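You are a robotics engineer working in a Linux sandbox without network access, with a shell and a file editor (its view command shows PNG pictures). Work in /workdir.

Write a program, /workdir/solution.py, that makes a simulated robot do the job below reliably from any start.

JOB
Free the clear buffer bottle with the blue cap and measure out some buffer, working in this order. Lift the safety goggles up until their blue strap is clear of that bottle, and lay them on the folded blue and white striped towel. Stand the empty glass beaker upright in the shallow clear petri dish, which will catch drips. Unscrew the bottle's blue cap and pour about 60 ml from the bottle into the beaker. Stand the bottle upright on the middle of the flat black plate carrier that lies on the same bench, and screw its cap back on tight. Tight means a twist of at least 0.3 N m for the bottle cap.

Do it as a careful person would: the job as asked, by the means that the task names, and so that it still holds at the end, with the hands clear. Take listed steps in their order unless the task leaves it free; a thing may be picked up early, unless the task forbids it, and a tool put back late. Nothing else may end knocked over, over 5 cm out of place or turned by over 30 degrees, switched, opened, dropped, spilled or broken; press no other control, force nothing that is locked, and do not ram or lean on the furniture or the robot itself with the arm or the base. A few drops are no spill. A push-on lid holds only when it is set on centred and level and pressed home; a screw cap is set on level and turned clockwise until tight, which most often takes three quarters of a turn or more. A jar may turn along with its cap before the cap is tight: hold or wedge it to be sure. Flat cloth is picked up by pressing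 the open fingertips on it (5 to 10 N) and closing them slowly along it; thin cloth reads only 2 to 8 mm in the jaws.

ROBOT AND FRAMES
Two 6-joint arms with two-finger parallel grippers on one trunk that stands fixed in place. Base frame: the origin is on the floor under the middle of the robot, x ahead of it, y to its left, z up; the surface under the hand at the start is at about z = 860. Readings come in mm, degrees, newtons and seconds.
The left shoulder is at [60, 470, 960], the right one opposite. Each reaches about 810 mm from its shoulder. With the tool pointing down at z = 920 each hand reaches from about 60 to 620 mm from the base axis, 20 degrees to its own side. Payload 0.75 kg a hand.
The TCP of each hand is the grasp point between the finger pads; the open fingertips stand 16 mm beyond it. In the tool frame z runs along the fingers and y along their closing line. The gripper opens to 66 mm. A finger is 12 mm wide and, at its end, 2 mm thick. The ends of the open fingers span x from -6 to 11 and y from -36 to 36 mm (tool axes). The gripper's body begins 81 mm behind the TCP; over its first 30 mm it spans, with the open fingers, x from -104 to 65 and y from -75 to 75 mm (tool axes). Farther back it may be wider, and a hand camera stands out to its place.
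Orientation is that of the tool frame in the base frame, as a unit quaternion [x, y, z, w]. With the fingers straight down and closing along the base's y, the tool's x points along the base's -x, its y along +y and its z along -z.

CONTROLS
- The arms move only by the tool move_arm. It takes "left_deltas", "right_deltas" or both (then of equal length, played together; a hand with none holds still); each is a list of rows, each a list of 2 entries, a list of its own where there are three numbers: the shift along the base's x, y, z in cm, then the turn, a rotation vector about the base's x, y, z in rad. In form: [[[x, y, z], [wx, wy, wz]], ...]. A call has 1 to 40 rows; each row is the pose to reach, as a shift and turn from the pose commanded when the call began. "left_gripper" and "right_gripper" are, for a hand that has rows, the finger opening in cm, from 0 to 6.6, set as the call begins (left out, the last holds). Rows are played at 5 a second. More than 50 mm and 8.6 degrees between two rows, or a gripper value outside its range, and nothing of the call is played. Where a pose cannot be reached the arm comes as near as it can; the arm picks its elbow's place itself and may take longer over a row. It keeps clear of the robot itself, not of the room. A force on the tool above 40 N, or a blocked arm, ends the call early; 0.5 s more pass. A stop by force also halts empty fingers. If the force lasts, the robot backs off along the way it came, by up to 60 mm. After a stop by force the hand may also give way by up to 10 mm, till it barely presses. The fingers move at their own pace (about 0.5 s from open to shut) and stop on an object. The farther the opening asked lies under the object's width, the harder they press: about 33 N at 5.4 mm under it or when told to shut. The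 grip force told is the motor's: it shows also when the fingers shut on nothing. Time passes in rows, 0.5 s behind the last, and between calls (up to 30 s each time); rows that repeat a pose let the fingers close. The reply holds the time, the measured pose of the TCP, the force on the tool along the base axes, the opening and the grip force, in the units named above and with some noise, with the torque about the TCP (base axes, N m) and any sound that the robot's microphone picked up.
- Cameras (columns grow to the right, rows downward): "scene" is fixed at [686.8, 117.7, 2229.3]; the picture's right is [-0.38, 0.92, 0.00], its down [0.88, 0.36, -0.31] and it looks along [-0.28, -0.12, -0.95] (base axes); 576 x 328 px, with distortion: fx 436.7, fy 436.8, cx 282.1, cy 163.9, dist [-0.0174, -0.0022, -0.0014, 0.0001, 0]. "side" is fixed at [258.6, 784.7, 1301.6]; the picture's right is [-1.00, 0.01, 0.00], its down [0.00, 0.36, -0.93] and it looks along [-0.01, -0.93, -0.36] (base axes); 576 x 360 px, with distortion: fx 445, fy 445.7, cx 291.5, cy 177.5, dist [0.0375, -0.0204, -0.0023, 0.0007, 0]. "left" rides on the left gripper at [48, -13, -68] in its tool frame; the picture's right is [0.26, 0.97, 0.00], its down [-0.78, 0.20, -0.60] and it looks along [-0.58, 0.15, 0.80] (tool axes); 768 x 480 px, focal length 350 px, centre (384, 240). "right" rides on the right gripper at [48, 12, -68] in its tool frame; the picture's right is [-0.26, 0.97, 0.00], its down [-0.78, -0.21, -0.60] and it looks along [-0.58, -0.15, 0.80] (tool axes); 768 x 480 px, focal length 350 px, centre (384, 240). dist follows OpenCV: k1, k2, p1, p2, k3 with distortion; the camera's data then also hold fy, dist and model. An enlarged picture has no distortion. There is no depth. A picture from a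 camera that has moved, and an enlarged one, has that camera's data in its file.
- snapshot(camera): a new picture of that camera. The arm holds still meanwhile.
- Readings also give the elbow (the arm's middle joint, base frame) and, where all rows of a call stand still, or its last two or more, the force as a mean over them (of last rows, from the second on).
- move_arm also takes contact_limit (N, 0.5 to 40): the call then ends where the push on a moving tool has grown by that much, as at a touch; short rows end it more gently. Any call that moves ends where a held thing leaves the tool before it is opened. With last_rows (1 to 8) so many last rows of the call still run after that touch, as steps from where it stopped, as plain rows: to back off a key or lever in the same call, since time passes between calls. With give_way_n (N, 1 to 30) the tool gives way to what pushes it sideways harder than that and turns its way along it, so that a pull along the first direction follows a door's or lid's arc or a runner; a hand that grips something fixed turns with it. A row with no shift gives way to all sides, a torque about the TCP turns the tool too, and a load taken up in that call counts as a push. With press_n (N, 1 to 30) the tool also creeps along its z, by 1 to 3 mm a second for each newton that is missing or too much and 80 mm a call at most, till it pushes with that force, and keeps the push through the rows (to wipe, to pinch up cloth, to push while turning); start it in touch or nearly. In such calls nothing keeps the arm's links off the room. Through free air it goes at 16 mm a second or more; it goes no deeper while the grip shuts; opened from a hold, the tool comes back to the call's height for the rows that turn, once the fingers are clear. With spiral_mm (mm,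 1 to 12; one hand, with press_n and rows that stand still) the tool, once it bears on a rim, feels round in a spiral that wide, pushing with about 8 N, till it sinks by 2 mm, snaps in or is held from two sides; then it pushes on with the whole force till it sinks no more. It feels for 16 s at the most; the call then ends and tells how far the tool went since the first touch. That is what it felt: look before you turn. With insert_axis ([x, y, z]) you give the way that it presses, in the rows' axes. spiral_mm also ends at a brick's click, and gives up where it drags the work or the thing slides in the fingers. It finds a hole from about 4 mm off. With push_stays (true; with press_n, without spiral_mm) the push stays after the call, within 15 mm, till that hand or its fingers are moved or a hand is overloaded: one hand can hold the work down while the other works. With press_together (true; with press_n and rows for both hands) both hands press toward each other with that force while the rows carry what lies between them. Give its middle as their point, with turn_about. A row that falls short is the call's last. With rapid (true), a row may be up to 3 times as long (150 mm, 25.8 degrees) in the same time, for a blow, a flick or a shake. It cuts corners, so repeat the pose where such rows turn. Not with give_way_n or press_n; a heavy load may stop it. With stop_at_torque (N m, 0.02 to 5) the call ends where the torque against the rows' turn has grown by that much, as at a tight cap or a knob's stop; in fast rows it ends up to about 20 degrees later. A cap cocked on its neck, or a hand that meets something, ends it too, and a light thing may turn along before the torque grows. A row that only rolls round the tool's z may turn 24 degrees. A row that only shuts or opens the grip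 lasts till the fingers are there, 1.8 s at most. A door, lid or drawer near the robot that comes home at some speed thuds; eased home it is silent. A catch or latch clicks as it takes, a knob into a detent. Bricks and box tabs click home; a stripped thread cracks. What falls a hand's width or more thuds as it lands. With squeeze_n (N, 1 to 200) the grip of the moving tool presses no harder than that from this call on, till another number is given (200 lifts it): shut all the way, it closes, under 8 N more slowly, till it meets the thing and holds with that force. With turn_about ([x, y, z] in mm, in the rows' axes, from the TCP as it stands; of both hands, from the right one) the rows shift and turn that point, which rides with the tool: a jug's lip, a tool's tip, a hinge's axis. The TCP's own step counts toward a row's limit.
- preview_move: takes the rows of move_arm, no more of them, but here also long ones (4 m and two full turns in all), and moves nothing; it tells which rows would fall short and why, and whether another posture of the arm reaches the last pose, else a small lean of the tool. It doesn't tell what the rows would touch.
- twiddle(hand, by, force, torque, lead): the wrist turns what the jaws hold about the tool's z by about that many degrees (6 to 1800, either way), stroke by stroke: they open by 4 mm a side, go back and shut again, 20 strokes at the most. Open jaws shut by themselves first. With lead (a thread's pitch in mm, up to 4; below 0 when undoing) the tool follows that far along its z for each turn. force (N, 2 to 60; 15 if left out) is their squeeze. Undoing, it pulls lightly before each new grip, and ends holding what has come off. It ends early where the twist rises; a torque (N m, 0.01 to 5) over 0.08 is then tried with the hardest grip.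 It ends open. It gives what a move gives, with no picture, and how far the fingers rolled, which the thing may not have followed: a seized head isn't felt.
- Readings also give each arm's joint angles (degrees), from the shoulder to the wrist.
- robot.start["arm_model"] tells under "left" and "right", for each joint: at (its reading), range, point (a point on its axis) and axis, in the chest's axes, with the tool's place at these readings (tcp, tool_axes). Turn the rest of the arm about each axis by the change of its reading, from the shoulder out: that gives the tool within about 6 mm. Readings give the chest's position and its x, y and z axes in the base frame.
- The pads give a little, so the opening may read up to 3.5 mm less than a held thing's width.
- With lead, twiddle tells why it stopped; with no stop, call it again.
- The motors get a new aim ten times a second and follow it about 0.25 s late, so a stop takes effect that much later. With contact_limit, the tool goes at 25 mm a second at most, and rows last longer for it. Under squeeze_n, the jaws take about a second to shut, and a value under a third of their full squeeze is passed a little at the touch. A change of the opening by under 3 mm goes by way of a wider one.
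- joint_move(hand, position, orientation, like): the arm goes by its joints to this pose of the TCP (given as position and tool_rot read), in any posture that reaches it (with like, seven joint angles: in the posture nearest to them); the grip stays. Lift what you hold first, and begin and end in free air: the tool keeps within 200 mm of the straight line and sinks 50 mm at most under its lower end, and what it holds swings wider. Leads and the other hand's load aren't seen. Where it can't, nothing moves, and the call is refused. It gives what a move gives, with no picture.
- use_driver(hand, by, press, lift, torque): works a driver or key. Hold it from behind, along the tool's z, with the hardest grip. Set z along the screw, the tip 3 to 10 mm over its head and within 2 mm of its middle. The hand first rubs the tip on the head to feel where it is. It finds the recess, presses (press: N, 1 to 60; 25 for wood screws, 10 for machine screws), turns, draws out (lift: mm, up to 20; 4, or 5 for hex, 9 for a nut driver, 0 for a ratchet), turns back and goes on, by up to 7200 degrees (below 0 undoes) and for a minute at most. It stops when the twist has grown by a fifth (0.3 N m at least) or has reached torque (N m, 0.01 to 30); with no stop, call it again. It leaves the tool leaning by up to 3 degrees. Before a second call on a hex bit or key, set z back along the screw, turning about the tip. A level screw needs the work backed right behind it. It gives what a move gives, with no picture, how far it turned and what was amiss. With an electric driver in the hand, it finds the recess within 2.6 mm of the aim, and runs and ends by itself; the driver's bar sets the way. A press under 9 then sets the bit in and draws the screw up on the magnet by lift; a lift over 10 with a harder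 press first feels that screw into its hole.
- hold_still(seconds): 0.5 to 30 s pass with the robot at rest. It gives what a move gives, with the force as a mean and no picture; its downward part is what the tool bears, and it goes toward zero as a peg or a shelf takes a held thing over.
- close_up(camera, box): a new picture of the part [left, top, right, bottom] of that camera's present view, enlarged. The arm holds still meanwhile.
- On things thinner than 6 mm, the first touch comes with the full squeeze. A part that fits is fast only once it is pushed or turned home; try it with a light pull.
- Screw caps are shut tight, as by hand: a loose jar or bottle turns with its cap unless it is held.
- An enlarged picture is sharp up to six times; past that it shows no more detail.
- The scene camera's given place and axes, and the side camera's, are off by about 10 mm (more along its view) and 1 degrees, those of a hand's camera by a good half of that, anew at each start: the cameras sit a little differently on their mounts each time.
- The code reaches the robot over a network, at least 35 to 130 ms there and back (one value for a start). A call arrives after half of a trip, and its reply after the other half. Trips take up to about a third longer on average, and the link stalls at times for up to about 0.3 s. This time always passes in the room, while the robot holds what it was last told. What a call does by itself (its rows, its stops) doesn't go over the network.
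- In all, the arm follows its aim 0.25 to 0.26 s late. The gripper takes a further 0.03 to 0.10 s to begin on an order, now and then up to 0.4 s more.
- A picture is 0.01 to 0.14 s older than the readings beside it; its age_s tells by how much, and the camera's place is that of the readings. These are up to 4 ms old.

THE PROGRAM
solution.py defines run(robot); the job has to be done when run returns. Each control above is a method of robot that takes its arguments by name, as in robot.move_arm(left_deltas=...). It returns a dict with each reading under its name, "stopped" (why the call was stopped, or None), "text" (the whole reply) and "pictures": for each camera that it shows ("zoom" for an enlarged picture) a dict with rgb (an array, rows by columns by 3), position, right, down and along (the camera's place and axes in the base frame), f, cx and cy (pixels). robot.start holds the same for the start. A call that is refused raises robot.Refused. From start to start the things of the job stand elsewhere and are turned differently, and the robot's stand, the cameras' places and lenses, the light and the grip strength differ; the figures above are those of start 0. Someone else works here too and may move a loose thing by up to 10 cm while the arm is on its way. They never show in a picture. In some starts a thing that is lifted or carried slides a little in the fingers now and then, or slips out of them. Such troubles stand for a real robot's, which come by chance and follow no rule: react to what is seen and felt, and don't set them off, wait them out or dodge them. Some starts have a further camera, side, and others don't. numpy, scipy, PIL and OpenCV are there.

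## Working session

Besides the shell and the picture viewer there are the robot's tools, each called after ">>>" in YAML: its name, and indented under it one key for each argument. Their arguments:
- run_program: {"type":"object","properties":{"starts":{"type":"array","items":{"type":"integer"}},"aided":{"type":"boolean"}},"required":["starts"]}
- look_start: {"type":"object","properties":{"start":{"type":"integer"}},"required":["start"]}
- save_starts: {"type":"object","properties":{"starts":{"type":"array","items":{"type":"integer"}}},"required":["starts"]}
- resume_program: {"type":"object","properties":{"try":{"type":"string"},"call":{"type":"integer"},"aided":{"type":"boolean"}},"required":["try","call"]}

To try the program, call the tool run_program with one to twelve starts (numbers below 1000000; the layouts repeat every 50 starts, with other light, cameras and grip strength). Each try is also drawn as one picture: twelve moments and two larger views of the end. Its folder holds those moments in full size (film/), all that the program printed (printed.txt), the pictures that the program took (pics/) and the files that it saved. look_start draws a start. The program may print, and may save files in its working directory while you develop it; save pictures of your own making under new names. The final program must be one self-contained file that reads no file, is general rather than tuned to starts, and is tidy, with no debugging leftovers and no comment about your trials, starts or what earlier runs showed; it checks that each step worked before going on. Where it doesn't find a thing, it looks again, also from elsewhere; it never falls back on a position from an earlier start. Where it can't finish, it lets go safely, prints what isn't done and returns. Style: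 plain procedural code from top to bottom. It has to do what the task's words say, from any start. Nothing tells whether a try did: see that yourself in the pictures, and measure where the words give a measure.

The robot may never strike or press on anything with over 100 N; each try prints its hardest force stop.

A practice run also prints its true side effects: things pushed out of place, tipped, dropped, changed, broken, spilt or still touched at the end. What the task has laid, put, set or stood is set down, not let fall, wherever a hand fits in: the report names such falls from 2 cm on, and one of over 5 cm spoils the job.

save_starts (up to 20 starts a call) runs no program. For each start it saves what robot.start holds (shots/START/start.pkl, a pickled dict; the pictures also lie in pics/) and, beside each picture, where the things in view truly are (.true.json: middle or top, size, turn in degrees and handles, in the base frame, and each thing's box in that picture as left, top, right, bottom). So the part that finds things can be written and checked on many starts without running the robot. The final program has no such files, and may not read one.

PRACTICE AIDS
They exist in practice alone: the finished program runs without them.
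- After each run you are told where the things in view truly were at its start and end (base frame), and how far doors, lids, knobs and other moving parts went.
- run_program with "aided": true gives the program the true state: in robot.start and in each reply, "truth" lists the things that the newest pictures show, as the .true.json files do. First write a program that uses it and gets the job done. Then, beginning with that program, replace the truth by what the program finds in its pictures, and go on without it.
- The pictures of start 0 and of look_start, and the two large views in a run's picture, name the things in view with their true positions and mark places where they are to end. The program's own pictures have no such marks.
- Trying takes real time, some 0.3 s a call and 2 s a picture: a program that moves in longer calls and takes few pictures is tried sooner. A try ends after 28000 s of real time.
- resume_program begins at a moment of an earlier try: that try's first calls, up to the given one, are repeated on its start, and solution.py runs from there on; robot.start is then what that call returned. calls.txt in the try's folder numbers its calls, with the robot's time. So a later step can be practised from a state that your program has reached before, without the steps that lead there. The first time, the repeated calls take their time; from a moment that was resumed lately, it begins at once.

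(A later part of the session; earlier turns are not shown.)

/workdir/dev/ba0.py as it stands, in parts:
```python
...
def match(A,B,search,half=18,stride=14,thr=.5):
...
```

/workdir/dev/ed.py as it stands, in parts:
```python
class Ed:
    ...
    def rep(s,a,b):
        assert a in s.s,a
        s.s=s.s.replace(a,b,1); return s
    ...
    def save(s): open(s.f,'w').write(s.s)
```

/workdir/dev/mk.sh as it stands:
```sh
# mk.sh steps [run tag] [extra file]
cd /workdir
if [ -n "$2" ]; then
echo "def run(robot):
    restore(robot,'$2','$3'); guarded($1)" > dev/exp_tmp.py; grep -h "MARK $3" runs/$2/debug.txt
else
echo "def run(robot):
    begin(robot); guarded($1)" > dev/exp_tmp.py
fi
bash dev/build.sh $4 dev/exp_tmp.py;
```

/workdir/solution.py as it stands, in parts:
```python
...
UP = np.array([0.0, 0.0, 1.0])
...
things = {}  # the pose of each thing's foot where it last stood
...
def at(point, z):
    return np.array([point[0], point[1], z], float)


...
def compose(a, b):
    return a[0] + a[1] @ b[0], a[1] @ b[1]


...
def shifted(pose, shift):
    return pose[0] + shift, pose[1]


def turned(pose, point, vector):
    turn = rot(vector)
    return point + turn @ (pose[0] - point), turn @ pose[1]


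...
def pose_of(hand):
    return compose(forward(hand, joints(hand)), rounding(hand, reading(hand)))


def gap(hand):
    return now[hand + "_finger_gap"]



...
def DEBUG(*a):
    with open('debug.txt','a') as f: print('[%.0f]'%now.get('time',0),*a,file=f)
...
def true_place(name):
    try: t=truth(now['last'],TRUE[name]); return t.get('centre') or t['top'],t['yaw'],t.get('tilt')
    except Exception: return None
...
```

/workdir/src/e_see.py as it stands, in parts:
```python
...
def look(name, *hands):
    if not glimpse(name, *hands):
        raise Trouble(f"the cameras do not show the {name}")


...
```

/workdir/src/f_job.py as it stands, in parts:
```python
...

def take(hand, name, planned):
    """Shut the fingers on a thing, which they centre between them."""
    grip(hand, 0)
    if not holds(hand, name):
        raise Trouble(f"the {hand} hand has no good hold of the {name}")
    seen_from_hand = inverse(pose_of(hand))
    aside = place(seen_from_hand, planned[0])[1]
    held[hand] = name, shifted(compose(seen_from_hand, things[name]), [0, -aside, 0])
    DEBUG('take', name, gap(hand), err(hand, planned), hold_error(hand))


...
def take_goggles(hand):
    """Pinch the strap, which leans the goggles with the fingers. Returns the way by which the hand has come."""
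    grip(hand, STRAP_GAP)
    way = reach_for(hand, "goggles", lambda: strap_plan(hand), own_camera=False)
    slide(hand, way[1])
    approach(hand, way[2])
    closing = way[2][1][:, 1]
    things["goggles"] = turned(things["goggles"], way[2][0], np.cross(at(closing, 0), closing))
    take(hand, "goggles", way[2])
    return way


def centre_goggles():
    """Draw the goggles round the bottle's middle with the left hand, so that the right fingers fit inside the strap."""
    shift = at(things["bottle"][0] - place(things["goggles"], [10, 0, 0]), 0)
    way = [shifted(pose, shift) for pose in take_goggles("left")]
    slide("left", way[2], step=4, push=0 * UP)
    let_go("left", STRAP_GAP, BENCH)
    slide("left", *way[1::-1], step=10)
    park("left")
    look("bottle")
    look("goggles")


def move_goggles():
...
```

```bash
cd /workdir && cat src/c_cam.py src/e_see.py
```

```text
# ---------------------------------------------------------------- cameras

# A finger's tip edge, a point on each silhouette edge that leaves it, and its hull, as
# (x, distance outward from the jaw's face, z) in the tool frame.
TIP_OUTLINE = np.array([[12.5, 9.6, -3], [8.6, 1.4, 15.9], [8.6, 0.1, 15.9], [-1.2, 0.1, 15.9], [-13.4, 3.2, -20]])
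FINGER_HULL = np.array([[9, 0, 16], [-1.5, 0, 16], [9, 2, 16], [-1.5, 2, 16], [-28, 6, -62], [-28, 30, -62],
                        [27, 5, -45], [27, 28, -45], [30, 5, -55], [30, 28, -55], [25, 5, -66], [25, 30, -66]], float)


def finger(points, side, opening):
    return (points + [0, opening / 2, 0]) * [1, side, 1]


def told_pose(picture):
    axes = np.stack([picture["right"], picture["down"], picture["along"]], 1)
    return np.array(picture["position"], float), Rotation.from_matrix(axes).as_matrix()


def make_view(camera, picture):
    view = dict(picture, camera=camera, told=told_pose(picture))
    if camera in HANDS:
        tool_pose = compose(view["told"], inverse(model[camera, "told camera"]))
        view.update(motor=motor_angles(camera), gap=gap(camera), told=rounding(camera, tool_pose))
    view["pose"] = true_camera(view, model)
    view["clear"] = past_arms(view)
    return view


def true_camera(view, guess):
    camera, carrier = view["camera"], view["told"]
    if camera in HANDS:
        carrier = compose(links(guess[camera, "shoulder"], view["motor"] + guess[camera, "offset"])[2], carrier)
    return compose(carrier, guess[camera, "camera"])


def snapshot(camera):
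    return make_view(camera, call("snapshot", camera=camera)["pictures"][camera])


def project(view, points, pose=None):
    """Pixel places (column, row) of points; those behind the camera land far outside."""
    local = place(inverse(pose or view["pose"]), points)
    x, y = np.moveaxis(local[..., :2] / np.maximum(local[..., 2:], 1e-3), -1, 0)
    if "dist" in view:
        k1, k2, p1, p2, k3 = view["dist"]
        r = np.minimum(x * x + y * y, 2.0)
        gain = 1 + r * (k1 + r * (k2 + r * k3))
        x, y = x * gain + 2 * p1 * x * y + p2 * (r + 2 * x * x), y * gain + p1 * (r + 2 * y * y) + 2 * p2 * x * y
    pixels = np.stack([view["cx"] + view["f"] * x, view["cy"] + view.get("fy", view["f"]) * y], -1)
    return np.clip(pixels - 0.5, -3e4, 3e4)


def sample(image, pixels):
    flat = pixels.reshape(pixels.shape[0], -1, 2).astype(np.float32)
    values = cv2.remap(image, flat, None, cv2.INTER_LINEAR)
    return values.reshape(pixels.shape[:-1] + image.shape[2:])


def close_up(camera, centre, radius):
    """An enlarged view of a ball of space."""
    whole = now["whole", camera]
    if camera in HANDS:
        whole = dict(whole, pose=compose(pose_of(camera), model[camera, "camera"]))
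    height, width = whole["rgb"].shape[:2]
    depth = max(place(inverse(whole["pose"]), centre)[2], 1.0)
    half = np.clip(radius * whole["f"] / depth, height / 12, height / 2) * np.array([width / height, 1])
    middle = np.clip(project(whole, centre), half, [width, height] - half)
    box = np.round(np.r_[middle - half, middle + half]).astype(int).tolist()
    return make_view(camera, call("close_up", camera=camera, box=box)["pictures"]["zoom"])


def past_fingers(view, margin):
    """Where a hand camera's own fingers, grown by a margin in pixels, do not hide the room."""
    clear = np.ones(view["rgb"].shape[:2], np.uint8)
    if view["camera"] in HANDS:
        for side in (-1, 1):
            pixels = project(view, finger(FINGER_HULL, side, view["gap"]), model[view["camera"], "camera"])
            hull = cv2.convexHull(np.round(pixels).astype(np.int32))
            cv2.fillConvexPoly(clear, hull, 0)
            cv2.polylines(clear, [hull], True, 0, int(2 * margin + 1))
    return clear > 0


def past_arms(view):
    """Where a view is hidden neither by its own fingers nor by another arm."""
    clear = cv2.erode(past_fingers(view, 6).astype(np.float32), np.ones((5, 5)), borderValue=0)
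    for hand in set(HANDS) - {view["camera"]}:
        for ball in arm_balls(hand, joints(hand), gap(hand)):
            depth = place(inverse(view["pose"]), ball[:3])[2]
            if depth > 2 * ball[3]:
                centre = np.round(project(view, ball[:3])).astype(int).tolist()
                cv2.circle(clear, centre, int((ball[3] + 7) * view["f"] / depth), 0, -1)
    return clear


def blur(image, sigma):
    return cv2.GaussianBlur(np.asarray(image, np.float32), (0, 0), sigma)


def log_grey(view, sigma=0.7):
    return np.log(blur(view["rgb"] @ np.full(3, 1 / 3, np.float32), sigma) + 8)


def grid(low, high, cell, z):
    x, y = np.meshgrid(np.arange(low[0], high[0], cell), np.arange(low[1], high[1], cell), indexing="ij")
    return np.stack([x, y, np.full(x.shape, z)], -1)



# ---------------------------------------------------------------- finding things

def blueness(view, sigma=0.7):
    red, _, blue = cv2.split(blur(view["rgb"], sigma))
    return np.log((blue + 12) / (red + 12))


def curve(height, corners, measure=log_grey):
    """A level edge of a thing: its height over the thing's foot and what shows it, and its points as complex numbers."""
    corners = np.array([complex(*corner) for corner in corners])
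    run = np.r_[0, np.cumsum(np.abs(np.diff(corners)))]
    return (height, measure), np.interp(np.arange(0, run[-1], 0.5), run, corners)


def ring(height, radius, measure=log_grey, centre=(0, 0)):
    return curve(height, [centre + radius * level(angle)[:2] for angle in range(0, 361, 4)], measure)


def mirrored(*curves):
    return [(layer, side) for layer, points in curves for side in (points, points.conj())]


# The things' edges in their own frames. The goggles' x points to the strap, the carrier's away from its screws.
SHAPES = {
    "bottle": [ring(150.7, 20.6, blueness)],
    "cap": [ring(15.3, 20.7, blueness), ring(15.3, 20.6), ring(0.5, 20.8, blueness)],
    "collar": [ring(131.5, 20.8, blueness), ring(131.5, 17.8, blueness)],
    "beaker": [ring(93.5, 34.6), ring(93.5, 34.0), ring(0, 22.2), ring(0, 27.2)],
    "rim": [ring(93.5, 34.6), ring(93.5, 34.0)],
    "dish": [ring(12.5, 43.0), ring(0, 33.0), ring(0, 37.4)],
    "carrier": [ring(25, 4, centre=(-50, 25)), ring(25, 4, centre=(-50, -25))] + mirrored(
        curve(23, [(-66, 0), (-66, 45), (66, 45), (66, 0)]),
        curve(20, [(-79, 0), (-79, 52), (-70, 61), (79, 61), (88, 52), (88, 0)]),
        curve(22, [(-35, 52), (-73, 52), (-73, 30)]), curve(22, [(35, 52), (73, 52), (73, 30)])),
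    "goggles": mirrored(
        curve(19, [(78, 0), (77, 18), (73, 36), (68, 49)], blueness),
        curve(28, [(68, 49), (65, 55), (50, 70), (41, 75)], blueness),
        curve(40, [(41, 75), (31, 79), (10, 80), (-6, 78)], blueness),
        curve(72, [(-80, 0), (-77, 23), (-68, 45), (-60, 57)]),
        curve(72, [(-39, 0), (-38, 13), (-35, 26), (-30, 40), (-22, 55)])),
}


def laid_flat(view, points, measure):
    """An image made from a view, as it lies on a level grid of points, and the weight that each cell deserves."""
    ray = points - view["pose"][0]
    footprint = (ray @ view["pose"][1][:, 2]) ** 2 / view["f"] / np.maximum(np.abs(ray[..., 2]), 1)
    pixels = project(view, points)
    weight = sample(view["clear"], pixels) / (1 + (footprint / 1.2) ** 4)
    finest = np.percentile(footprint[weight > 0], 30) if weight.any() else 1.0
    sigma = np.clip(0.4 * (points[1, 0, 0] - points[0, 0, 0]) / finest, 0.5, 4)
    return sample(measure(view, sigma), pixels), weight.astype(np.float32)


def edge_field(views, points, measure):
    """How clearly the views agree on an edge in each cell, as a phasor at twice its angle, and where they see."""
    cell = points[1, 0, 0] - points[0, 0, 0]
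    total, seen = 0, 0
    for view in views:
        flat, weight = laid_flat(view, points, measure)
        dx, dy = np.gradient(flat, cell)
        dx2, dy2, dxy = (blur(part, max(0.7, 0.6 / cell)) for part in (dx * dx, dy * dy, dx * dy))
        total = total + weight * (dx2 - dy2 + 2j * dxy) / (dx2 + dy2 + (0.04 / max(cell, 1)) ** 2)
        seen = seen + weight
    return np.array([total / np.maximum(seen, 0.1), np.minimum(seen / 0.1, 1)], np.complex64)


def stamp(curves, yaw, cell, half):
    """The edge field that curves would make, and the cells that they cover."""
    image = np.zeros((2, 2 * half + 1, 2 * half + 1), np.complex64)
    for points in curves:
        points = points * np.exp(1j * np.radians(yaw)) / cell
        cells = np.round(points.real).astype(int) + half, np.round(points.imag).astype(int) + half
        np.add.at(image[0], cells, -np.exp(2j * np.angle(np.gradient(points))))
        np.add.at(image[1], cells, 1)
    return image


def match_shape(views, shape, low, high, floor, cell, yaws, taken=()):
    """The best fit of a shape whose middle lies between two corners, off places taken: its score, middle and yaw."""
    half = int(max(np.abs(points).max() for _, points in shape) / cell) + 2
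    count = sum(len(points) for _, points in shape)
    plane = grid(low - half * cell, high + half * cell, cell, floor)
    size = [fft.next_fast_len(side) for side in plane.shape[:2]]
    spectra = {(height, measure): fft.fft2(edge_field(views, plane + height * UP, measure), size)
               for height, measure in dict(shape)}
    middles = plane[half:-half, half:-half, :2]
    free = np.all([np.linalg.norm(middles - point[:2], axis=2) > 62 for point in taken], 0)
    fits = []
    for yaw in yaws:
        product = sum(spectrum * fft.fft2(stamp([points for other, points in shape if other == layer],
                                                yaw, cell, half), size).conj() for layer, spectrum in spectra.items())
        agree, seen = fft.ifft2(product).real[:, :plane.shape[0] - 2 * half, :plane.shape[1] - 2 * half]
        score = np.pad(free * agree / np.maximum(seen, 0.6 * count), 1, "edge")
        i, j = np.array(np.unravel_index(score[1:-1, 1:-1].argmax(), agree.shape)) + 1
        index = np.array([i + peak_shift(score[i - 1:i + 2, j]), j + peak_shift(score[i, j - 1:j + 2])]) - 1
        fits.append((float(score[i, j]), at(low + cell * index, floor), float(yaw)))
    return max(fits, key=lambda fit: fit[0])


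def find_shape(name, views, low, high, floor=BENCH, taken=()):
    """A rough search between two corners, then a fine one."""
    shape, is_round = SHAPES[name], name not in ("carrier", "goggles")
    _, middle, yaw = match_shape(views, shape, low, high, floor, 1.25 if is_round else 2.0,
                                 [0] if is_round else range(0, 360, 4), taken)
    return match_shape(views, shape, middle[:2] - 6, middle[:2] + 6, floor, 0.5,
                       [0] if is_round else yaw + np.arange(-3, 4))


def find_towel(views, low, high):
    """The patch where blue and white stripes alternate: its share of a towel's area, middle and yaw."""
    cell = 2.0
    points = grid(low - 120, high + 120, cell, BENCH + 16)
    flats = [laid_flat(view, points, blueness) for view in views]
    flat = sum(image * weight for image, weight in flats) / (sum(weight for _, weight in flats) + 1e-3)
    disc = cv2.getStructuringElement(cv2.MORPH_ELLIPSE, (17, 17))
    blue = (flat > np.median(flat) + 0.2).astype(np.uint8)
    stripes = blue - cv2.morphologyEx(blue, cv2.MORPH_OPEN, disc)
    stripes = cv2.morphologyEx(stripes, cv2.MORPH_OPEN, np.ones((3, 3)))
    patch = cv2.morphologyEx(cv2.morphologyEx(stripes, cv2.MORPH_CLOSE, disc), cv2.MORPH_OPEN, disc)
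    outlines = cv2.findContours(patch, cv2.RETR_EXTERNAL, cv2.CHAIN_APPROX_SIMPLE)[0]
    if not outlines:
        return 0.0, at(low, BENCH), 0.0
    outline = max(outlines, key=cv2.contourArea)
    (j, i), _, angle = cv2.minAreaRect(outline)
    return cv2.contourArea(outline) * cell ** 2 / 155 ** 2, at(points[0, 0, :2] + cell * np.array([i, j]), BENCH), -angle


LEAST_SCORES = {"bottle": 0.6, "dish": 0.57, "beaker": 0.55, "carrier": 0.6, "goggles": 0.55, "towel": 0.35}


def bottle_shape():
    return "collar" if now.get("open") else "bottle"


def locate(name, views, low, high, floor=BENCH):
    """The best pose for a thing between two corners, and how well it fits; a fit of 1 or more is a sure one."""
    if name == "towel":
        score, middle, yaw = find_towel(views, low, high)
        if name in things and length(middle - things[name][0]) < 12 + 80 * (1 - score):
            middle, yaw = things[name][0], heading(things[name][1][:, 0])
    else:
        on_bench = floor == BENCH
        rivals = ("bottle", "dish") if name == "beaker" and on_bench and (high - low).max() > 60 else ()
        shape = "rim" if name == "beaker" and not on_bench else bottle_shape() if name == "bottle" else name
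        score, middle, yaw = find_shape(shape, views, low, high, floor, [things[n][0] for n in rivals if n in things])
    DEBUG('locate', name, round(score, 2), middle, yaw, [v['camera'] for v in views], 'true', true_place(name))
    return (middle, rot_z(np.radians(yaw))), score / LEAST_SCORES[name]


def glimpse(name, *hands):
    """Look for a thing where it was, where a part of it will do, and round about. Returns whether it is seen."""
    foot = things[name][0]
    own, size = [snapshot(hand) for hand in hands], np.abs(SKINS[name]).max()

    def within(reach):
        views = own + [close_up("scene", foot + SKINS[name][:, 2].max() / 2 * UP, size + reach)]
        keep('look', (name, views, foot, foot[2]))
        return locate(name, views, foot[:2] - reach, foot[:2] + reach, foot[2])

    pose, fit = within(12)
    fit *= np.abs(pose[0] - foot).max() < 10
    if fit < 1:
        elsewhere, other_fit = within(125)
        if other_fit >= 1:
            pose = elsewhere
        elif fit < 0.7:
            return False
    misled_by_dish = name == "beaker" and foot[2] > BENCH and not hands and length(pose[0] - foot) < 25
    if not misled_by_dish:
        things[name] = pose
    return True


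def look(name, *hands):
    if not glimpse(name, *hands):
        raise Trouble(f"the cameras do not show the {name}")


def search(names):
    """Look for things all over the bench: from above, and if need be with the hands' cameras."""
    views, missing = overview(), list(names)
    for hand, side in ((None, 0), ("left", 1), ("right", -1)):
        if hand and missing and hand not in held:
            for position, towards, pitch, roll in SURVEY[:3]:
                pose = np.array(position) * [1, side, 1], tool(side * towards, pitch, side * roll)
                swing(hand, nearest_posture(hand, pose, parked(hand)))
                call("hold_still", seconds=0.5)
                views.append(snapshot(hand))
            swing(hand, parked(hand))
        for name in list(missing):
            pose, fit = locate(name, views, *WORKSPACE)
            if fit >= 1:
                things[name] = pose
                missing.remove(name)
    if missing:
        raise Trouble("not found: " + ", ".join(missing))


def clutter():
    """Points on the outlines of the bright things on the bench, the bottle left out."""
    points, views = grid(*WORKSPACE, 4, BENCH + 10), overview()
    flats = [laid_flat(view, points, log_grey) for view in views]
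    seen = sum(weight for _, weight in flats)
    flat = sum(image * weight for image, weight in flats) / (seen + 1e-6)
    three = np.ones((3, 3))
    lightest, darkest = cv2.dilate(flat, three), cv2.erode(flat, three)
    outlines = (lightest - darkest > 0.35) & (lightest > np.median(flat[seen > 0]) + 0.45) & (cv2.erode(seen, three) > 0)
    points = points[outlines]
    eye, foot = views[0]["pose"][0], things["bottle"][0]
    shadow = [eye + (foot + z * UP - eye) * (eye[2] - BENCH) / (eye[2] - BENCH - z) for z in (0, 50, 100, 150)]
    return points[cdist(points, shadow).min(1) > 46]


def cap_in_hand(view, hold):
    """The cap's pose in the tool frame, from its outline in the hand's own view, and how well that fits."""
    camera, middle = model["right", "camera"], place(hold, 8 * UP)
    near = heading(place(inverse(hold), camera[0]))
    arc = np.array([level(near + turn) for turn in np.linspace(-66, 66, 14)])
    sides = np.array([level(near + side * 76) for side in (-1, 1) for _ in range(7)])
    # The near edges of top and bottom, their far edges, the wall's upper end and its sides; and the way out of each.
    edges = np.array([20.3 * arc + 7.8 * UP, 20.7 * arc - 7.8 * UP, 7.8 * UP - 20.3 * arc, -7.8 * UP - 20.7 * arc,
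                      21 * arc + 6.5 * UP, 21 * sides + np.outer(np.tile(np.linspace(-6, 5, 7), 2), UP)])
    outward = np.array([[UP] * 14, [-UP] * 14] * 2 + [[UP] * 14, sides])
    best = np.zeros(4)
    for width, steps, counts in ((0.9, (1.3, 1.2, 1.3, 4), (7, 1, 7, 8)), (0.35, (0.4, 0.4, 0.4, 1), (4, 2, 4, 5))):
        colours = np.dstack([log_grey(view, 2.5 * width), 2 * blueness(view, 2.5 * width)])
        tries = best + steps * np.array(list(itertools.product(*[range(-count, count + 1) for count in counts])))
        axes = Rotation.from_euler("y", tries[:, 3:], degrees=True).as_matrix() @ hold[1]
        inner, outer = (sample(colours, project(view, np.einsum("nij,ekj->neki", axes, edges + step * outward)
                                                + (middle + tries[:, :3])[:, None, None], camera))
                        for step in (-width, width))
        clear = np.tanh(np.linalg.norm(inner - outer, axis=3) / 0.5).mean(2)
        eye = np.sum((camera[0] - middle - tries[:, :3]) * axes[:, :, 2], 1)
        rims = np.where(np.c_[eye > 8, eye < -8], clear[:, 2:4], clear[:, :2])
        blue = np.clip(inner[:, 1::4, :, 1] / 0.4, 0, 1).mean((1, 2))
        scores = (rims.sum(1) + clear[:, 4] / 2 + 1.5 * clear[:, 5]) / 4 * blue
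        best = tries[scores.argmax()]
    return shifted(turned(hold, middle, np.radians([0, best[3], 0])), best[:3]), scores.max()


def collar_shift(view, tool_pose, hold):
    """How far the held bottle's blue collar has slid between the fingers, if it is to be seen."""
    shifts = grid((-36, -36), (36, 36), 1, 0).reshape(-1, 3) @ tool_pose[1][:, [0, 2, 1]].T
    blue = np.clip(blueness(view, 1.5) / 0.5, 0, 1)
    rings = (place(compose(tool_pose, hold), [131 * UP + radius * level(turn) for turn in range(0, 360, 10)])
             for radius in (19.5, 12))
    on, within = (sample(blue, project(view, shifts[:, None] + points)).mean(1) for points in rings)
    DEBUG('collar', shifts[(on - within).argmax()], (on - within).max())
    return shifts[(on - within).argmax()] * ((on - within).max() > 0.35)


BORE, ML_PER_MM = 32.3, 3.29  # the beaker's inner radius, and its graduation
LEVELS = np.arange(0, 45, 0.25)
EDGES = np.r_[np.linspace(-60, 60, 24), np.linspace(120, 240, 24)]  # the far and the near edge of a surface, in degrees


def steps_down(view, foot, heights, turns):
    """How much lighter it is just under than just over the beaker's wall: by shift aside, height and turn round it."""
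    towards = heading(foot - view["pose"][0])
    middles = foot + np.arange(-8, 9)[:, None, None] * level(towards + 90) + heights[:, None] * UP
    points = middles[:, :, None] + [BORE * level(towards + turn) for turn in turns]
    grey = log_grey(view, 1.2)
    return sample(grey, project(view, points - 0.7 * UP)) - sample(grey, project(view, points + 0.7 * UP))


def surface_edges(view, foot):
    """How much a surface at each level would outshine its surroundings along its edges."""
    return steps_down(view, foot, LEVELS, EDGES) * np.sign(np.cos(np.radians(EDGES)))


def base_height(view, foot):
    """How far over its supposed foot a view shows the dark edge of the empty beaker's base; 0 if the dish hides it."""
    heights = np.arange(-6, 6, 0.25)
    scores = np.tanh(steps_down(view, foot, heights, np.linspace(152, 208, 16))).mean(2).max(0)
    DEBUG('base', heights[scores.argmax()], scores.max())
    return heights[scores.argmax()] if scores.max() > 0.4 else 0.0


def contents(view, foot, when_empty):
    """The millilitres in the beaker, or None if no still surface shows that was not there before."""
    scores = np.tanh((surface_edges(view, foot) - maximum_filter1d(when_empty.clip(0), 3, axis=1)) / 0.04).mean(2).max(0)
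    DEBUG('level', LEVELS[scores.argmax()], round(scores.max(), 2), round(scores[np.abs(LEVELS - LEVELS[scores.argmax()]) > 2.5].max(), 2))
    return ML_PER_MM * LEVELS[scores.argmax()] if scores.max() > 0.45 else None
```

```bash
cd /workdir && sed -n 55,70p runs/049_start122/calls.txt; ls runs/049_start122/film; cat dev/v9.py | head -30; cat src/d_cal.py | sed -n 1,175p
```

```text
55 74.4 s close_up
56 74.6 s close_up
57 74.8 s close_up
58 91.3 s move_arm
59 97.0 s move_arm
60 97.1 s close_up
61 100.3 s move_arm
62 102.0 s move_arm
63 103.4 s move_arm
64 105.1 s move_arm
65 106.5 s move_arm
66 108.7 s hold_still
67 109.7 s move_arm
68 111.2 s move_arm
69 112.8 s move_arm
70 114.5 s move_arm
00_0s.png
01_18s.png
02_32s.png
03_52s.png
04_91s.png
05_110s.png
06_127s.png
07_156s.png
08_192s.png
09_229s.png
10_256s.png
11_288s.png
from dev.off import *
def views(x):
    if isinstance(x,dict): return [x] if 'rgb' in x else []
    return [v for y in x for v in views(y)] if isinstance(x,(list,tuple)) else []
def mont(ims,w=560):
    cols=1680//w if len(ims)>4 else 2
    ims=[cv2.resize(i,(w,int(w*.6)),interpolation=cv2.INTER_AREA) for i in ims]; ims+=[0*ims[0]]*(-len(ims)%cols)
    cv2.imwrite('/tmp/m.png',np.vstack([np.hstack(ims[k:k+cols]) for k in range(0,len(ims),cols)]))
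if __name__=='__main__':
    L=load(sys.argv[1]); ims=[bgr(v) for t,x in L if t in sys.argv[2].split(',') for v in views(x)]
    mont([ims[i] for i in eval(sys.argv[3])] if len(sys.argv)>3 else ims,int(sys.argv[4]) if len(sys.argv)>4 else 560)


# ---------------------------------------------------------------- calibration

# For the left hand (mirrored for the right): TCP, heading, pitch and roll of each survey view.
SURVEY = [((330, 330, 1110), -25, 0, 0), ((420, 230, 1080), -35, -10, -70), ((330, 130, 1090), -50, 0, 10),
          ((400, -40, 1090), -60, 42, 165), ((300, 20, 1080), -25, 40, 150), ((370, 230, 1080), -75, 45, 100),
          ((300, 330, 1070), 15, 40, 140), ((380, 400, 1090), -10, 0, 60)]
# Expected errors: per arm its joints, its camera's place and turn, its shoulder's place and lean; the scene camera.
SPREAD = np.array([1, 1, 1, 2.5, 2.5, 2.5, 5, 5, 8, 0.7, 0.7, 0.7, 3, 3, 3, 0.35, 0.35] * 2 + [8, 8, 16, 1, 1, 1])
PATCH = 15
# Grid cell, search range in cells, patches per pair of views, margin round the fingers, outlier scales.
MATCH_PASSES = [(2.5, 32, 50, 25, (40, 40, 15, 6, 3, 3)), (2.5, 16, 40, 12, (10, 5, 2, 2)), (1.5, 16, 80, 8, (3, 2, 1, 1))]


def model_from(x):
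    guess = {("scene", "camera"): (x[-6:-3], rot(np.radians(x[-3:])))}
    for hand, part in zip(HANDS, x[:-6].reshape(2, -1)):
        guess[hand, "offset"] = np.radians(part[:6])
        guess[hand, "camera"] = compose(model[hand, "told camera"], (part[6:9], rot(np.radians(part[9:12]))))
        guess[hand, "shoulder"] = SHOULDER[hand] + part[12:15], rot(np.radians([*part[15:], 0]))
    return guess


def bench_pattern(view, cell, margin):
    """The bench's mottling as a view sees it, laid flat, where it is usable, and how well that fills each patch."""
    points = grid(*WORKSPACE, cell, BENCH)
    red, green, blue = cv2.split(view["rgb"].astype(np.float32))
    high, low = np.maximum(np.maximum(red, green), blue), np.minimum(np.minimum(red, green), blue)
    plain = past_fingers(view, margin) & (high - low < 0.25 * high + 8) & (high < 235)
    pixels = project(view, points)
    ray = points - view["pose"][0]
    footprint = (ray @ view["pose"][1][:, 2]) ** 2 / view["f"] / np.abs(ray[..., 2])
    usable = ((sample(plain.astype(np.float32), pixels) > 0.99) & (footprint < 4)).astype(np.float32)
    flat = sample(log_grey(view), pixels)

    def smooth(image, mm):
        return blur(image * usable, mm / cell) / (blur(usable, mm / cell) + 1e-6)

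    edges = np.abs(smooth(flat, 1.0) - smooth(flat, 3.0)) > 0.055
    usable *= cv2.dilate(edges.astype(np.uint8), np.ones((int(10 / cell) | 1,) * 2)) == 0
    pattern = smooth(flat, 1.1 * cell) - smooth(flat, 6 * cell)
    pattern = np.clip(pattern / (np.sqrt(smooth(pattern ** 2, 18)) + 0.006), -2, 2) * usable
    cover = cv2.blur(usable, (2 * PATCH + 1,) * 2, borderType=cv2.BORDER_CONSTANT)
    return pattern, usable, cover[PATCH:-PATCH:PATCH, PATCH:-PATCH:PATCH]


def match_patterns(a, b, search, most):
    """Grid places in pattern a and their likes in pattern b, as rows of (i, j, i, j)."""
    size, found = 2 * PATCH + 1, []
    corners = np.argwhere((a[2] > 0.6) & (b[2] > 0.5)) * PATCH
    wide = np.pad(b[0], search)
    for i, j in np.random.default_rng(search).permutation(corners)[:most]:
        patch, mask = (image[i:i + size, j:j + size] for image in a[:2])
        window, own = wide[i:i + 2 * search + size, j:j + 2 * search + size], float((patch ** 2).sum())
        energy = np.maximum(cv2.matchTemplate(window ** 2, mask, cv2.TM_CCORR), 0.4 * own)
        score = cv2.matchTemplate(window, patch, cv2.TM_CCORR) / np.sqrt(energy * own + 1e-6)
        u, v = np.unravel_index(score.argmax(), score.shape)
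        if score[u, v] > 0.65 and 0 < min(u, v) and max(u, v) < 2 * search:
            di, dj = peak_shift(score[u - 1:u + 2, v]), peak_shift(score[u, v - 1:v + 2])
            found.append([i, j, i + u + di - search, j + v + dj - search])
    found = np.array(found, np.float32).reshape(-1, 4) + PATCH
    if len(found) < 5:
        return found[:0]
    warp, agree = cv2.estimateAffine2D(found[:, :2].copy(), found[:, 2:].copy(), ransacReprojThreshold=1.8)
    if warp is None or agree.sum() < 5 or np.abs(warp[:, :2] - np.eye(2)).max() > 0.25:
        return found[:0]
    return found[agree[:, 0] > 0]


def peak_shift(three):
    return float((three[2] - three[0]) / (2 * max(2 * three[1] - three[0] - three[2], 1e-9)))


def find_fingertips(hand, views):
    """Pixel places of both tips: their outline is the one edge that stays put in all views."""
    slopes = [np.clip(np.stack(np.gradient(log_grey(view, 1.0))[::-1], -1), -0.1, 0.1) for view in views]
    slope, view, tips = np.mean(slopes, 0), views[0], []
    shifts = np.stack(np.meshgrid(*[np.arange(-36, 36.1, 0.5)] * 2), -1).reshape(-1, 2)
    for side in (-1, 1):
        outline = project(view, finger(TIP_OUTLINE, side, view["gap"]), model[hand, "camera"])
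        score = 0
        for a, b in (outline[0:2], outline[2:4], outline[3:5]):
            outward = -side * unit([b[1] - a[1], a[0] - b[0]])
            along = a + (b - a) * np.linspace(0.08, 0.92, 14)[:, None]
            score = score + sample(slope @ outward.astype(np.float32), along + shifts[:, None]).mean(1)
        tips.append(outline[2] + shifts[score.argmax()])
    return np.array(tips)


def fit_model(x, views, index, rays, tips, softness):
    """The errors of joints and mounts under which matched rays meet on the bench, and how far apart they stay."""
    sharpness = np.array([1.0 if view["camera"] in HANDS else 0.3 for view in views])[index]
    hand_views = {view["camera"]: view for view in views if view["camera"] in HANDS}

    def apart(guess):
        positions, axes = (np.array(part)[index] for part in zip(*[true_camera(view, guess) for view in views]))
        way = np.einsum("nkij,nkj->nki", axes, rays)
        way *= (BENCH - positions[..., 2:]) / way[..., 2:]
        reach = np.linalg.norm(np.linalg.norm(way, axis=2) * sharpness, axis=1, keepdims=True)
        return np.diff((positions + way)[..., :2], axis=1)[:, 0] * 500 / reach

    def errors(x):
        guess = model_from(x)
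        tip_errors = [project(view, finger(TIP_OUTLINE[2], side, view["gap"]), guess[hand, "camera"]) - tip
                      for hand, view in hand_views.items() for side, tip in zip((-1, 1), tips[hand])]
        return np.r_[(apart(guess) * weight).ravel(), 2 * np.ravel(tip_errors), x / SPREAD]

    for scale in softness:
        distance = np.linalg.norm(apart(model_from(x)), axis=1, keepdims=True)
        weight = 0.5 / np.sqrt(1 + (distance / scale) ** 2) / max(1, scale / 2)
        error = errors(x)
        slopes = np.stack([errors(x + step) - error for step in np.diag(SPREAD) * 1e-3], 1)
        x = x - np.linalg.lstsq(slopes, error, rcond=None)[0] * SPREAD * 1e-3
    return x, np.linalg.norm(apart(model_from(x)), axis=1)


def calibrate(views):
    """Find the joints' offsets and the cameras' true mounts. Returns whether the views agree."""
    x = np.zeros(len(SPREAD))
    for cell, search, most, margin, softness in MATCH_PASSES:
        patterns = [bench_pattern(view, cell, margin) for view in views]
        index, rays = [], []
        for a, b in itertools.combinations(range(len(views)), 2):
            if views[a]["camera"] in HANDS or views[b]["camera"] in HANDS:
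                for found in match_patterns(patterns[a], patterns[b], search, most):
                    index.append([a, b])
                    rays.append([place(inverse(views[k]["pose"]), at(WORKSPACE[0] + cell * part, BENCH))
                                 for k, part in ((a, found[:2]), (b, found[2:]))])
        if len(index) < 30:
            return False
        tips = {hand: find_fingertips(hand, [view for view in views if view["camera"] == hand]) for hand in HANDS}
        x, apart = fit_model(x, views, np.array(index), np.array(rays), tips, softness)
        model.update(model_from(x))
        for view in views:
            view["pose"] = true_camera(view, model)
        DEBUG('cal', cell, search, len(index), np.percentile(apart, [50, 75, 90]).round(2), x.round(1))
    now["whole", "scene"]["pose"] = true_camera(now["whole", "scene"], model)
    cameras = np.array([view["camera"] for view in views])[np.array(index)[apart < 2]]
    shared = [np.sum((cameras == a).any(1) & (cameras == b).any(1))
              for a, b in itertools.combinations(HANDS + ("scene",), 2)]
    DEBUG('shared', shared)
    return np.median(apart) < 1.5 and sorted(shared)[1] > 25


def begin(robot):
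    for table in (now, things, held):
        table.clear()
    now.update({key: value for key, value in robot.start.items() if key.startswith(HANDS)}, robot=robot)
    now["back edge"] = WORKSPACE[1, 0]
    for hand in HANDS:
        model[hand, "told camera"] = compose(inverse(reading(hand)), told_pose(robot.start["pictures"][hand]))
    model.update(model_from(np.zeros(len(SPREAD))))
    for hand in HANDS:
        set_aim(hand, motor_angles(hand))
    for camera in HANDS + ("scene",):
        now["whole", camera] = make_view(camera, robot.start["pictures"][camera])


def survey(shift):
    """Show the bench to each hand's camera from several sides, then to the scene camera with the arms away."""
    views = []
    swing("right", parked("right"))
    for hand, side in zip(HANDS, (1, -1)):
        for position, towards, pitch, roll in SURVEY:
            pose = (position + shift) * [1, side, 1], tool(side * towards, pitch, side * roll)
            swing(hand, nearest_posture(hand, pose, np.radians([0, 0, 90, 0, 90, 0])))
            call("hold_still", seconds=0.5)
            views.append(snapshot(hand))
        swing(hand, parked(hand))
    return views + overview()


def overview():
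    return [close_up("scene", np.array([440, y, BENCH]), 220) for y in (-250, 0, 250)]
```

```bash
cd /workdir && cp -r src old/src_c10a && cat dev/ed.py && python3 - <<'E'
from dev.ed import Ed
e=Ed('src/f_job.py')
e.rep('''def take(hand, name, planned):
    """Shut the fingers on a thing, which they centre between them."""''','''def take(hand, name, planned, lean=0 * UP):
    """Shut the fingers on a thing, which they centre between them and may lean."""''')
e.rep('''shifted(compose(seen_from_hand, things[name]), [0, -aside, 0])''','''shifted(compose(seen_from_hand, turned(things[name], planned[0], lean)), [0, -aside, 0])''')
e.rep('''    things["goggles"] = turned(things["goggles"], way[2][0], np.cross(at(closing, 0), closing))
    take(hand, "goggles", way[2])''','''    take(hand, "goggles", way[2], np.cross(at(closing, 0), closing))''')
e.save()
E
cat > /tmp/extra.py <<'E'
_call4=call
def call(control,**a):
    r=_call4(control,**a)
    if control!='close_up': DEBUG('  c',control,pose_of('right')[0].round(0),gap('right'),true_place('goggles'),true_place('bottle'))
    return r
E
bash dev/mk.sh "move_goggles" 049_start122 prepare /tmp/extra.py; tail -3 solution.py
```

```text
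class Ed:
    def __init__(s,f): s.f=f; s.s=open(f).read()
    def rep(s,a,b):
        assert a in s.s,a
        s.s=s.s.replace(a,b,1); return s
    def between(s,a,b,new):
        i=s.s.index(a); j=s.s.index(b,i) if b else len(s.s)
        s.s=s.s[:i]+new+s.s[j:]; return s
    def save(s): open(s.f,'w').write(s.s)
[62] MARK prepare call 57
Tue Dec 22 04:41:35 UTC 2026
    return r
def run(robot):
    restore(robot,'049_start122','prepare'); guarded(move_goggles)
```

>>> resume_program:
  try: "049_start122"
  call: 57
  aided: true

```text
start 122: the program ran to its end; ended at 156 s after 45 calls; force stops 0; side effects: none; picture: runs/050_start122/film.png
truly, at the start (base frame, mm): safety goggles middle [415.0, -100.0, 897.0], turned -90.0 degrees; blotting towel top [366.0, -398.0, 876.0], turned 55.0 degrees; lab beaker middle [343.0, 169.0, 907.0], turned 93.0 degrees; petri dish top [485.0, 106.0, 864.0], turned -3.0 degrees; buffer bottle middle [425.0, -100.0, 934.0], turned -90.0 degrees; bench carrier top [595.0, -315.0, 884.0], turned 151.0 degrees; bottle cap middle [425.0, -100.0, 1003.0], turned -90.0 degrees; blotting towel middle [366.0, -398.0, 868.0], turned 55.0 degrees; plate carrier middle [593.0, -319.0, 875.0], turned 151.0 degrees; microplate middle [640.0, 500.0, 867.0], turned -86.0 degrees
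truly, at the end (base frame, mm): safety goggles middle [364.0, -386.0, 914.0], turned -72.0 degrees; blotting towel top [366.0, -398.0, 876.0], turned 55.0 degrees; lab beaker middle [343.0, 169.0, 907.0], turned 93.0 degrees; petri dish top [485.0, 106.0, 864.0], turned -3.0 degrees; buffer bottle middle [428.0, -98.0, 934.0], turned -96.0 degrees; bench carrier top [595.0, -315.0, 884.0], turned 151.0 degrees; sponge middle [360.0, 880.0, 876.0]; blotting towel middle [366.0, -398.0, 868.0], turned 55.0 degrees
truly, parts that move: dispenser wash key slides from 0 (shut) to 3 (open) mm: -0 at the start, -0 to -0 on the way, -0 at the end; dispenser fill key slides from 0 (shut) to 3 (open) mm: -0 at the start, -0 to -0 on the way, -0 at the end; barcode scan key slides from 0 (shut) to 3 (open) mm: -0 at the start, -0 to -0 on the way, -0 at the end; bench plate reader open key slides from 0 (shut) to 3 (open) mm: -0 at the start, -0 to -0 on the way, -0 at the end; bench plate reader read key slides from 0 (shut) to 3 (open) mm: -0 at the start, -0 to -0 on the way, -0 at the end; bench plate reader tray slides from 0 (shut) to 190 (open) mm: 0 at the start, 0 to 0 on the way, 0 at the end; incubator door turns from 0 (shut) to 115 (open) degrees: 0 at the start, 0 to 0 on the way, 0 at the end
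move_goggles: the right hand has no good hold of the goggles
```

```bash
cd /workdir && cut -c1-200 runs/050_start122/debug.txt
```

```text
[76]   c move_arm [ 149. -658. 1153.] 31.9 ([415.0, -100.0, 897.0], -90.0, 1) ([425.0, -100.0, 934.0], -90.0, 0)
[81]   c move_arm [ 466. -173. 1060.] 31.9 ([415.0, -100.0, 897.0], -90.0, 1) ([425.0, -100.0, 934.0], -90.0, 0)
[81] locate goggles 0.83 [ 419.26 -103.6   860.  ] 355.0 ['scene'] true ([415.0, -100.0, 897.0], -90.0, 1)
[84]   c move_arm [ 457. -169.  949.] 31.9 ([405.0, -128.0, 897.0], -88.0, 1) ([425.0, -100.0, 934.0], -90.0, 0)
[86]   c move_arm [ 461. -173.  911.] 31.9 ([405.0, -128.0, 897.0], -88.0, 1) ([425.0, -100.0, 934.0], -90.0, 0)
[88]   c move_arm [ 460. -171.  897.] 31.9 ([406.0, -130.0, 899.0], -88.0, 3) ([425.0, -100.0, 934.0], -90.0, 0)
[89]   c move_arm [ 461. -171.  892.] 31.7 ([407.0, -134.0, 903.0], -88.0, 9) ([425.0, -100.0, 934.0], -90.0, 0)
[90]   c move_arm [ 461. -172.  889.] 0.3 ([406.0, -131.0, 897.0], -88.0, 1) ([425.0, -100.0, 934.0], -90.0, 0)
[90] retry move_goggles the right hand has no good hold of the goggles 
[92]   c hold_still [ 460. -173.  888.] 0.3 ([406.0, -131.0, 897.0], -88.0, 1) ([425.0, -100.0, 934.0], -90.0, 0)
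[94]   c move_arm [ 460. -173.  888.] 0.3 ([406.0, -131.0, 897.0], -88.0, 1) ([425.0, -100.0, 934.0], -90.0, 0)
[95]   c move_arm [ 460. -174.  887.] 16.0 ([410.0, -138.0, 898.0], -89.0, 2) ([425.0, -100.0, 934.0], -90.0, 0)
[97]   c move_arm [ 459. -174.  914.] 16.1 ([411.0, -138.0, 897.0], -90.0, 1) ([425.0, -100.0, 934.0], -90.0, 0)
[98]   c move_arm [ 458. -174.  945.] 16.1 ([411.0, -138.0, 897.0], -90.0, 1) ([425.0, -100.0, 934.0], -90.0, 0)
[104]   c move_arm [ 146. -652. 1164.] 16.1 ([411.0, -138.0, 897.0], -90.0, 1) ([425.0, -100.0, 934.0], -90.0, 0)
[105]   c move_arm [ 145. -652. 1165.] 16.1 ([411.0, -138.0, 897.0], -90.0, 1) ([425.0, -100.0, 934.0], -90.0, 0)
[106]   c move_arm [ 145. -652. 1166.] 16.1 ([411.0, -138.0, 897.0], -90.0, 1) ([425.0, -100.0, 934.0], -90.0, 0)
[106] locate carrier 0.85 [ 597.41 -321.53  860.  ] 240.0 ['scene'] true ([595.0, -315.0, 884.0], 151.0, None)
[106] locate towel 0.93 [ 369.15 -395.26  860.  ] -35.676410675048835 ['scene'] true ([366.0, -398.0, 868.0], 55.0, 0)
[106] locate goggles 0.31 [ 429.44 -115.34  860.  ] 359.0 ['scene'] true ([411.0, -138.0, 897.0], -90.0, 1)
[106] locate goggles 0.78 [ 413.82 -142.38  860.  ] -2.0 ['scene'] true ([411.0, -138.0, 897.0], -90.0, 1)
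[106] locate dish 0.94 [492.14 100.71 860.  ] 0.0 ['scene'] true None
[106] locate bottle 0.92 [ 429.97 -104.68  860.  ] 0.0 ['scene'] true ([425.0, -100.0, 934.0], -90.0, 0)
[106] locate beaker 0.64 [351.73 167.1  860.  ] 0.0 ['scene'] true ([343.0, 169.0, 907.0], 93.0, 0)
[112]   c move_arm [ 145. -651. 1167.] 32.2 ([411.0, -138.0, 897.0], -90.0, 1) ([425.0, -100.0, 934.0], -90.0, 0)
[117]   c move_arm [ 463. -203. 1053.] 32.2 ([411.0, -138.0, 897.0], -90.0, 1) ([425.0, -100.0, 934.0], -90.0, 0)
[117] locate goggles 0.85 [ 414.32 -143.21  860.  ] 1.0 ['scene'] true ([411.0, -138.0, 897.0], -90.0, 1)
[120]   c move_arm [ 465. -207.  949.] 32.2 ([411.0, -138.0, 897.0], -90.0, 1) ([425.0, -100.0, 934.0], -90.0, 0)
[122]   c move_arm [ 462. -206.  912.] 32.2 ([411.0, -138.0, 897.0], -90.0, 1) ([425.0, -100.0, 934.0], -90.0, 0)
[123]   c move_arm [ 463. -209.  897.] 32.2 ([411.0, -138.0, 897.0], -90.0, 1) ([425.0, -100.0, 934.0], -90.0, 0)
[125]   c move_arm [ 463. -207.  888.] 32.2 ([411.0, -138.0, 897.0], -90.0, 1) ([425.0, -100.0, 934.0], -90.0, 0)
[126]   c move_arm [ 462. -207.  886.] 4.2 ([410.0, -139.0, 916.0], -90.0, 13) ([428.0, -98.0, 934.0], -96.0, 0)
[126] take goggles 4.2 [-1.7  0.1 -2.5 -0.7 -0.2  0.5] true-model [-6.5  6.5 -1.1] tilt true 13 model 14.3
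[131]   c move_arm [ 464. -209. 1063.] 4.2 ([413.0, -141.0, 1094.0], -91.0, 14) ([428.0, -98.0, 934.0], -96.0, 0)
[132]   c move_arm [ 464. -209. 1064.] 4.2 ([413.0, -141.0, 1095.0], -91.0, 14) ([428.0, -98.0, 934.0], -96.0, 0)
[136]   c move_arm [ 243. -385. 1164.] 4.2 ([213.0, -303.0, 1171.0], -103.0, 22) ([428.0, -98.0, 934.0], -96.0, 0)
[139] SLID goggles [-4.  0.  1.] tilt off -1 z 967.0 gap 4.2
[139]   c move_arm [ 436. -441.  956.] 4.2 ([364.0, -391.0, 967.0], -69.0, 0) ([428.0, -98.0, 934.0], -96.0, 0)
[141]   c move_arm [ 437. -441.  926.] 4.3 ([365.0, -391.0, 936.0], -70.0, 3) ([428.0, -98.0, 934.0], -96.0, 0)
[142]   c move_arm [ 437. -440.  914.] 4.3 ([364.0, -391.0, 923.0], -70.0, 4) ([428.0, -98.0, 934.0], -96.0, 0)
[144]   c move_arm [ 437. -440.  905.] 4.3 ([365.0, -391.0, 917.0], -70.0, 3) ([428.0, -98.0, 934.0], -96.0, 0)
[144] over [-0.6  0.   3.3  0.1 -0.4 -0. ] true-model [-3.4  4.2  1.2] tilt true 3 model 0.4
[145]   c move_arm [ 435. -440.  900.] 4.3 ([365.0, -389.0, 914.0], -71.0, 3) ([428.0, -98.0, 934.0], -96.0, 0)
[145] down [-1.9  0.5 -1.9 -0.1  0.9  0. ] true-model [-2.4  5.7  1.9] tilt true 3 model 0.9
[146]   c move_arm [ 434. -440.  900.] 4.3 ([365.0, -389.0, 915.0], -71.0, 3) ([428.0, -98.0, 934.0], -96.0, 0)
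[148]   c move_arm [ 435. -439.  900.] 34.0 ([364.0, -386.0, 914.0], -72.0, 1) ([428.0, -98.0, 934.0], -96.0, 0)
[150]   c move_arm [ 433. -438.  992.] 34.0 ([364.0, -386.0, 914.0], -72.0, 1) ([428.0, -98.0, 934.0], -96.0, 0)
[155]   c move_arm [ 149. -651. 1162.] 34.0 ([364.0, -386.0, 914.0], -72.0, 1) ([428.0, -98.0, 934.0], -96.0, 0)
[155] locate goggles 0.81 [ 364.3  -392.11  876.  ] 20.0 ['scene'] true ([364.0, -386.0, 914.0], -72.0, 1)
[155] locate towel 0.79 [ 369.15 -395.26  860.  ] -35.676410675048835 ['scene'] true ([366.0, -398.0, 868.0], 55.0, 0)
[155] cpu 6.0
[155] MARK move_goggles call 102
```

```bash
cd /workdir && for d in runs/04[0-9]_*; do r=$(grep -a "retry" $d/debug.txt 2>/dev/null | cut -c1-110 | sed 's/retry //' | head -3 | tr '\n' '|'); [ -n "$r" ] && echo "$(basename $d): $r"; done; ls -d runs/04[0-9]_* | wc -l
```

```text
040_start101: [370] make_room the carrier does not follow the fingers|
040_start53: [512] close_bottle the right arm cannot follow a straight way|[526] the carrier is not to be seen|
040_start54: [176] move_beaker the beaker is not to be seen|[182] the dish is not to be seen|[677] return_carrier the right arm finds no free way|
040_start62: [104] move_goggles the goggles is not to be seen|[128] move_goggles the goggles is not to be seen|[151] move_goggles the goggles is not to be seen|
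040_start78: [141] move_goggles the goggles are not on the towel|[157] move_goggles the goggles is not to be seen|[180] move_goggles the goggles is not to be seen|
042_start101: [388] make_room the right arm was stopped in row 2 (right hand): the force on the tool passed its limit |[546] make_room the right arm was stopped in row 2 (right hand): the force on the tool passed its limit |[704] make_room the right arm was stopped in row 2 (right hand): the force on the tool passed its limit |
042_start109: [177] move_beaker the beaker does not sink into the dish |[231] move_beaker the beaker does not sink into the dish |[471] pour_buffer the beaker's base is not to be seen |
042_start126: [515] close_bottle the right arm finds no free way |[532] close_bottle the right arm finds no free way |[540] close_bottle the right arm finds no free way |
042_start54: [696] return_carrier the right arm finds no free way |[706] return_carrier the right arm finds no free way |[716] return_carrier the right arm finds no free way |
042_start62: [176] move_beaker the beaker does not sink into the dish |[527] close_bottle the cap is not to be seen |[540] close_bottle the cap is not to be seen |
044_start109: [178] move_beaker the beaker does not sink into the dish |
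044_start67: [366] pour_buffer the bottle has slid in the fingers |
044_start80: [338] pour_buffer the left arm was stopped on its way |
045_start64: [199] make_room it found no way there; nothing moved ^^|[758] return_carrier the bottle is not to be seen |[809] return_carrier the bottle is not to be seen |
045_start67: [395] pour_buffer the bottle has slid in the fingers |[447] pour_buffer the bottle has slid in the fingers |
046_start71: [201] move_beaker the beaker does not sink into the dish |
047_start135: [101] move_goggles the right arm was stopped in row 11 (right hand): the held thing left the tool; the c|[120] move_goggles the right arm finds no free way |[130] move_goggles the right arm finds no free way |
047_start79: [135] move_beaker the beaker is not to be seen |
047_start81: [93] move_goggles the goggles is not to be seen |[119] move_goggles the goggles is not to be seen |[144] move_goggles the goggles is not to be seen |
049_start122: [106] move_goggles the right hand has no good hold of the goggles |[142] move_goggles the right hand has no good hold of the goggles |[178] move_goggles the right hand has no good hold of the goggles |
82
```

```bash
cd /workdir && cat > /tmp/moved.py <<'E'
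import re,glob,numpy as np
for d in sorted(glob.glob('runs/04[0-9]_*')):
    try: L=open(d+'/debug.txt',errors='ignore').read().split('\n')
    except: continue
    last={};out=[];taken=set()
    for l in L:
        m=re.match(r'\[(\d+)\] (take|pressed) ?(\w*)',l)
        if m: taken.add(m[3] if m[2]=='take' else 'carrier')
        m=re.match(r'\[(\d+)\] locate (\w+) \S+ \[(.*?)\].*true (None|\(\[(.*?)\])',l)
        if m and m[2] not in taken:
            sc=float(l.split()[3])
            if m[5]: p=np.array(eval(m[5]))[:2]
            elif sc>0.7 and m[2]=='dish': p=np.array([float(x) for x in m[3].split()])[:2]
            else: continue
            if m[2] in last and np.linalg.norm(p-last[m[2]])>14: out.append((m[1],m[2],(p-last[m[2]]).round().tolist()))
            last[m[2]]=p
    if out: print(d,out)
E
python3 /tmp/moved.py
```

```text
runs/044_start54 [('135', 'beaker', [16.0, 68.0])]
runs/047_start79 [('135', 'beaker', [-71.0, -42.0])]
runs/047_start82 [('138', 'beaker', [9.0, 55.0])]
runs/049_start122 [('122', 'goggles', [-6.0, -38.0])]
```

```bash
cd /workdir && python3 - <<'E'
from dev.ed import Ed
e=Ed('src/f_job.py')
e.rep('''    look("goggles")
    look("towel")
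    if apart''','''    for name in ("goggles", "towel", "bottle"):
        look(name)
    if apart''')
e.save()
E
ls runs | sed 's/.*start//' | sort -n | uniq | tr '\n' ' '; bash dev/mk.sh "*[s for s,_ in STEPS]"
```

```text
0 1 2 3 4 5 7 9 12 13 15 22 28 29 35 36 38 50 52 53 54 56 58 59 61 62 63 64 65 66 67 68 69 70 71 72 73 74 75 77 78 79 80 81 82 83 84 85 86 87 88 89 101 104 109 110 113 122 126 127 128 131 135 136 138 185 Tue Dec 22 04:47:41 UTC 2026
```

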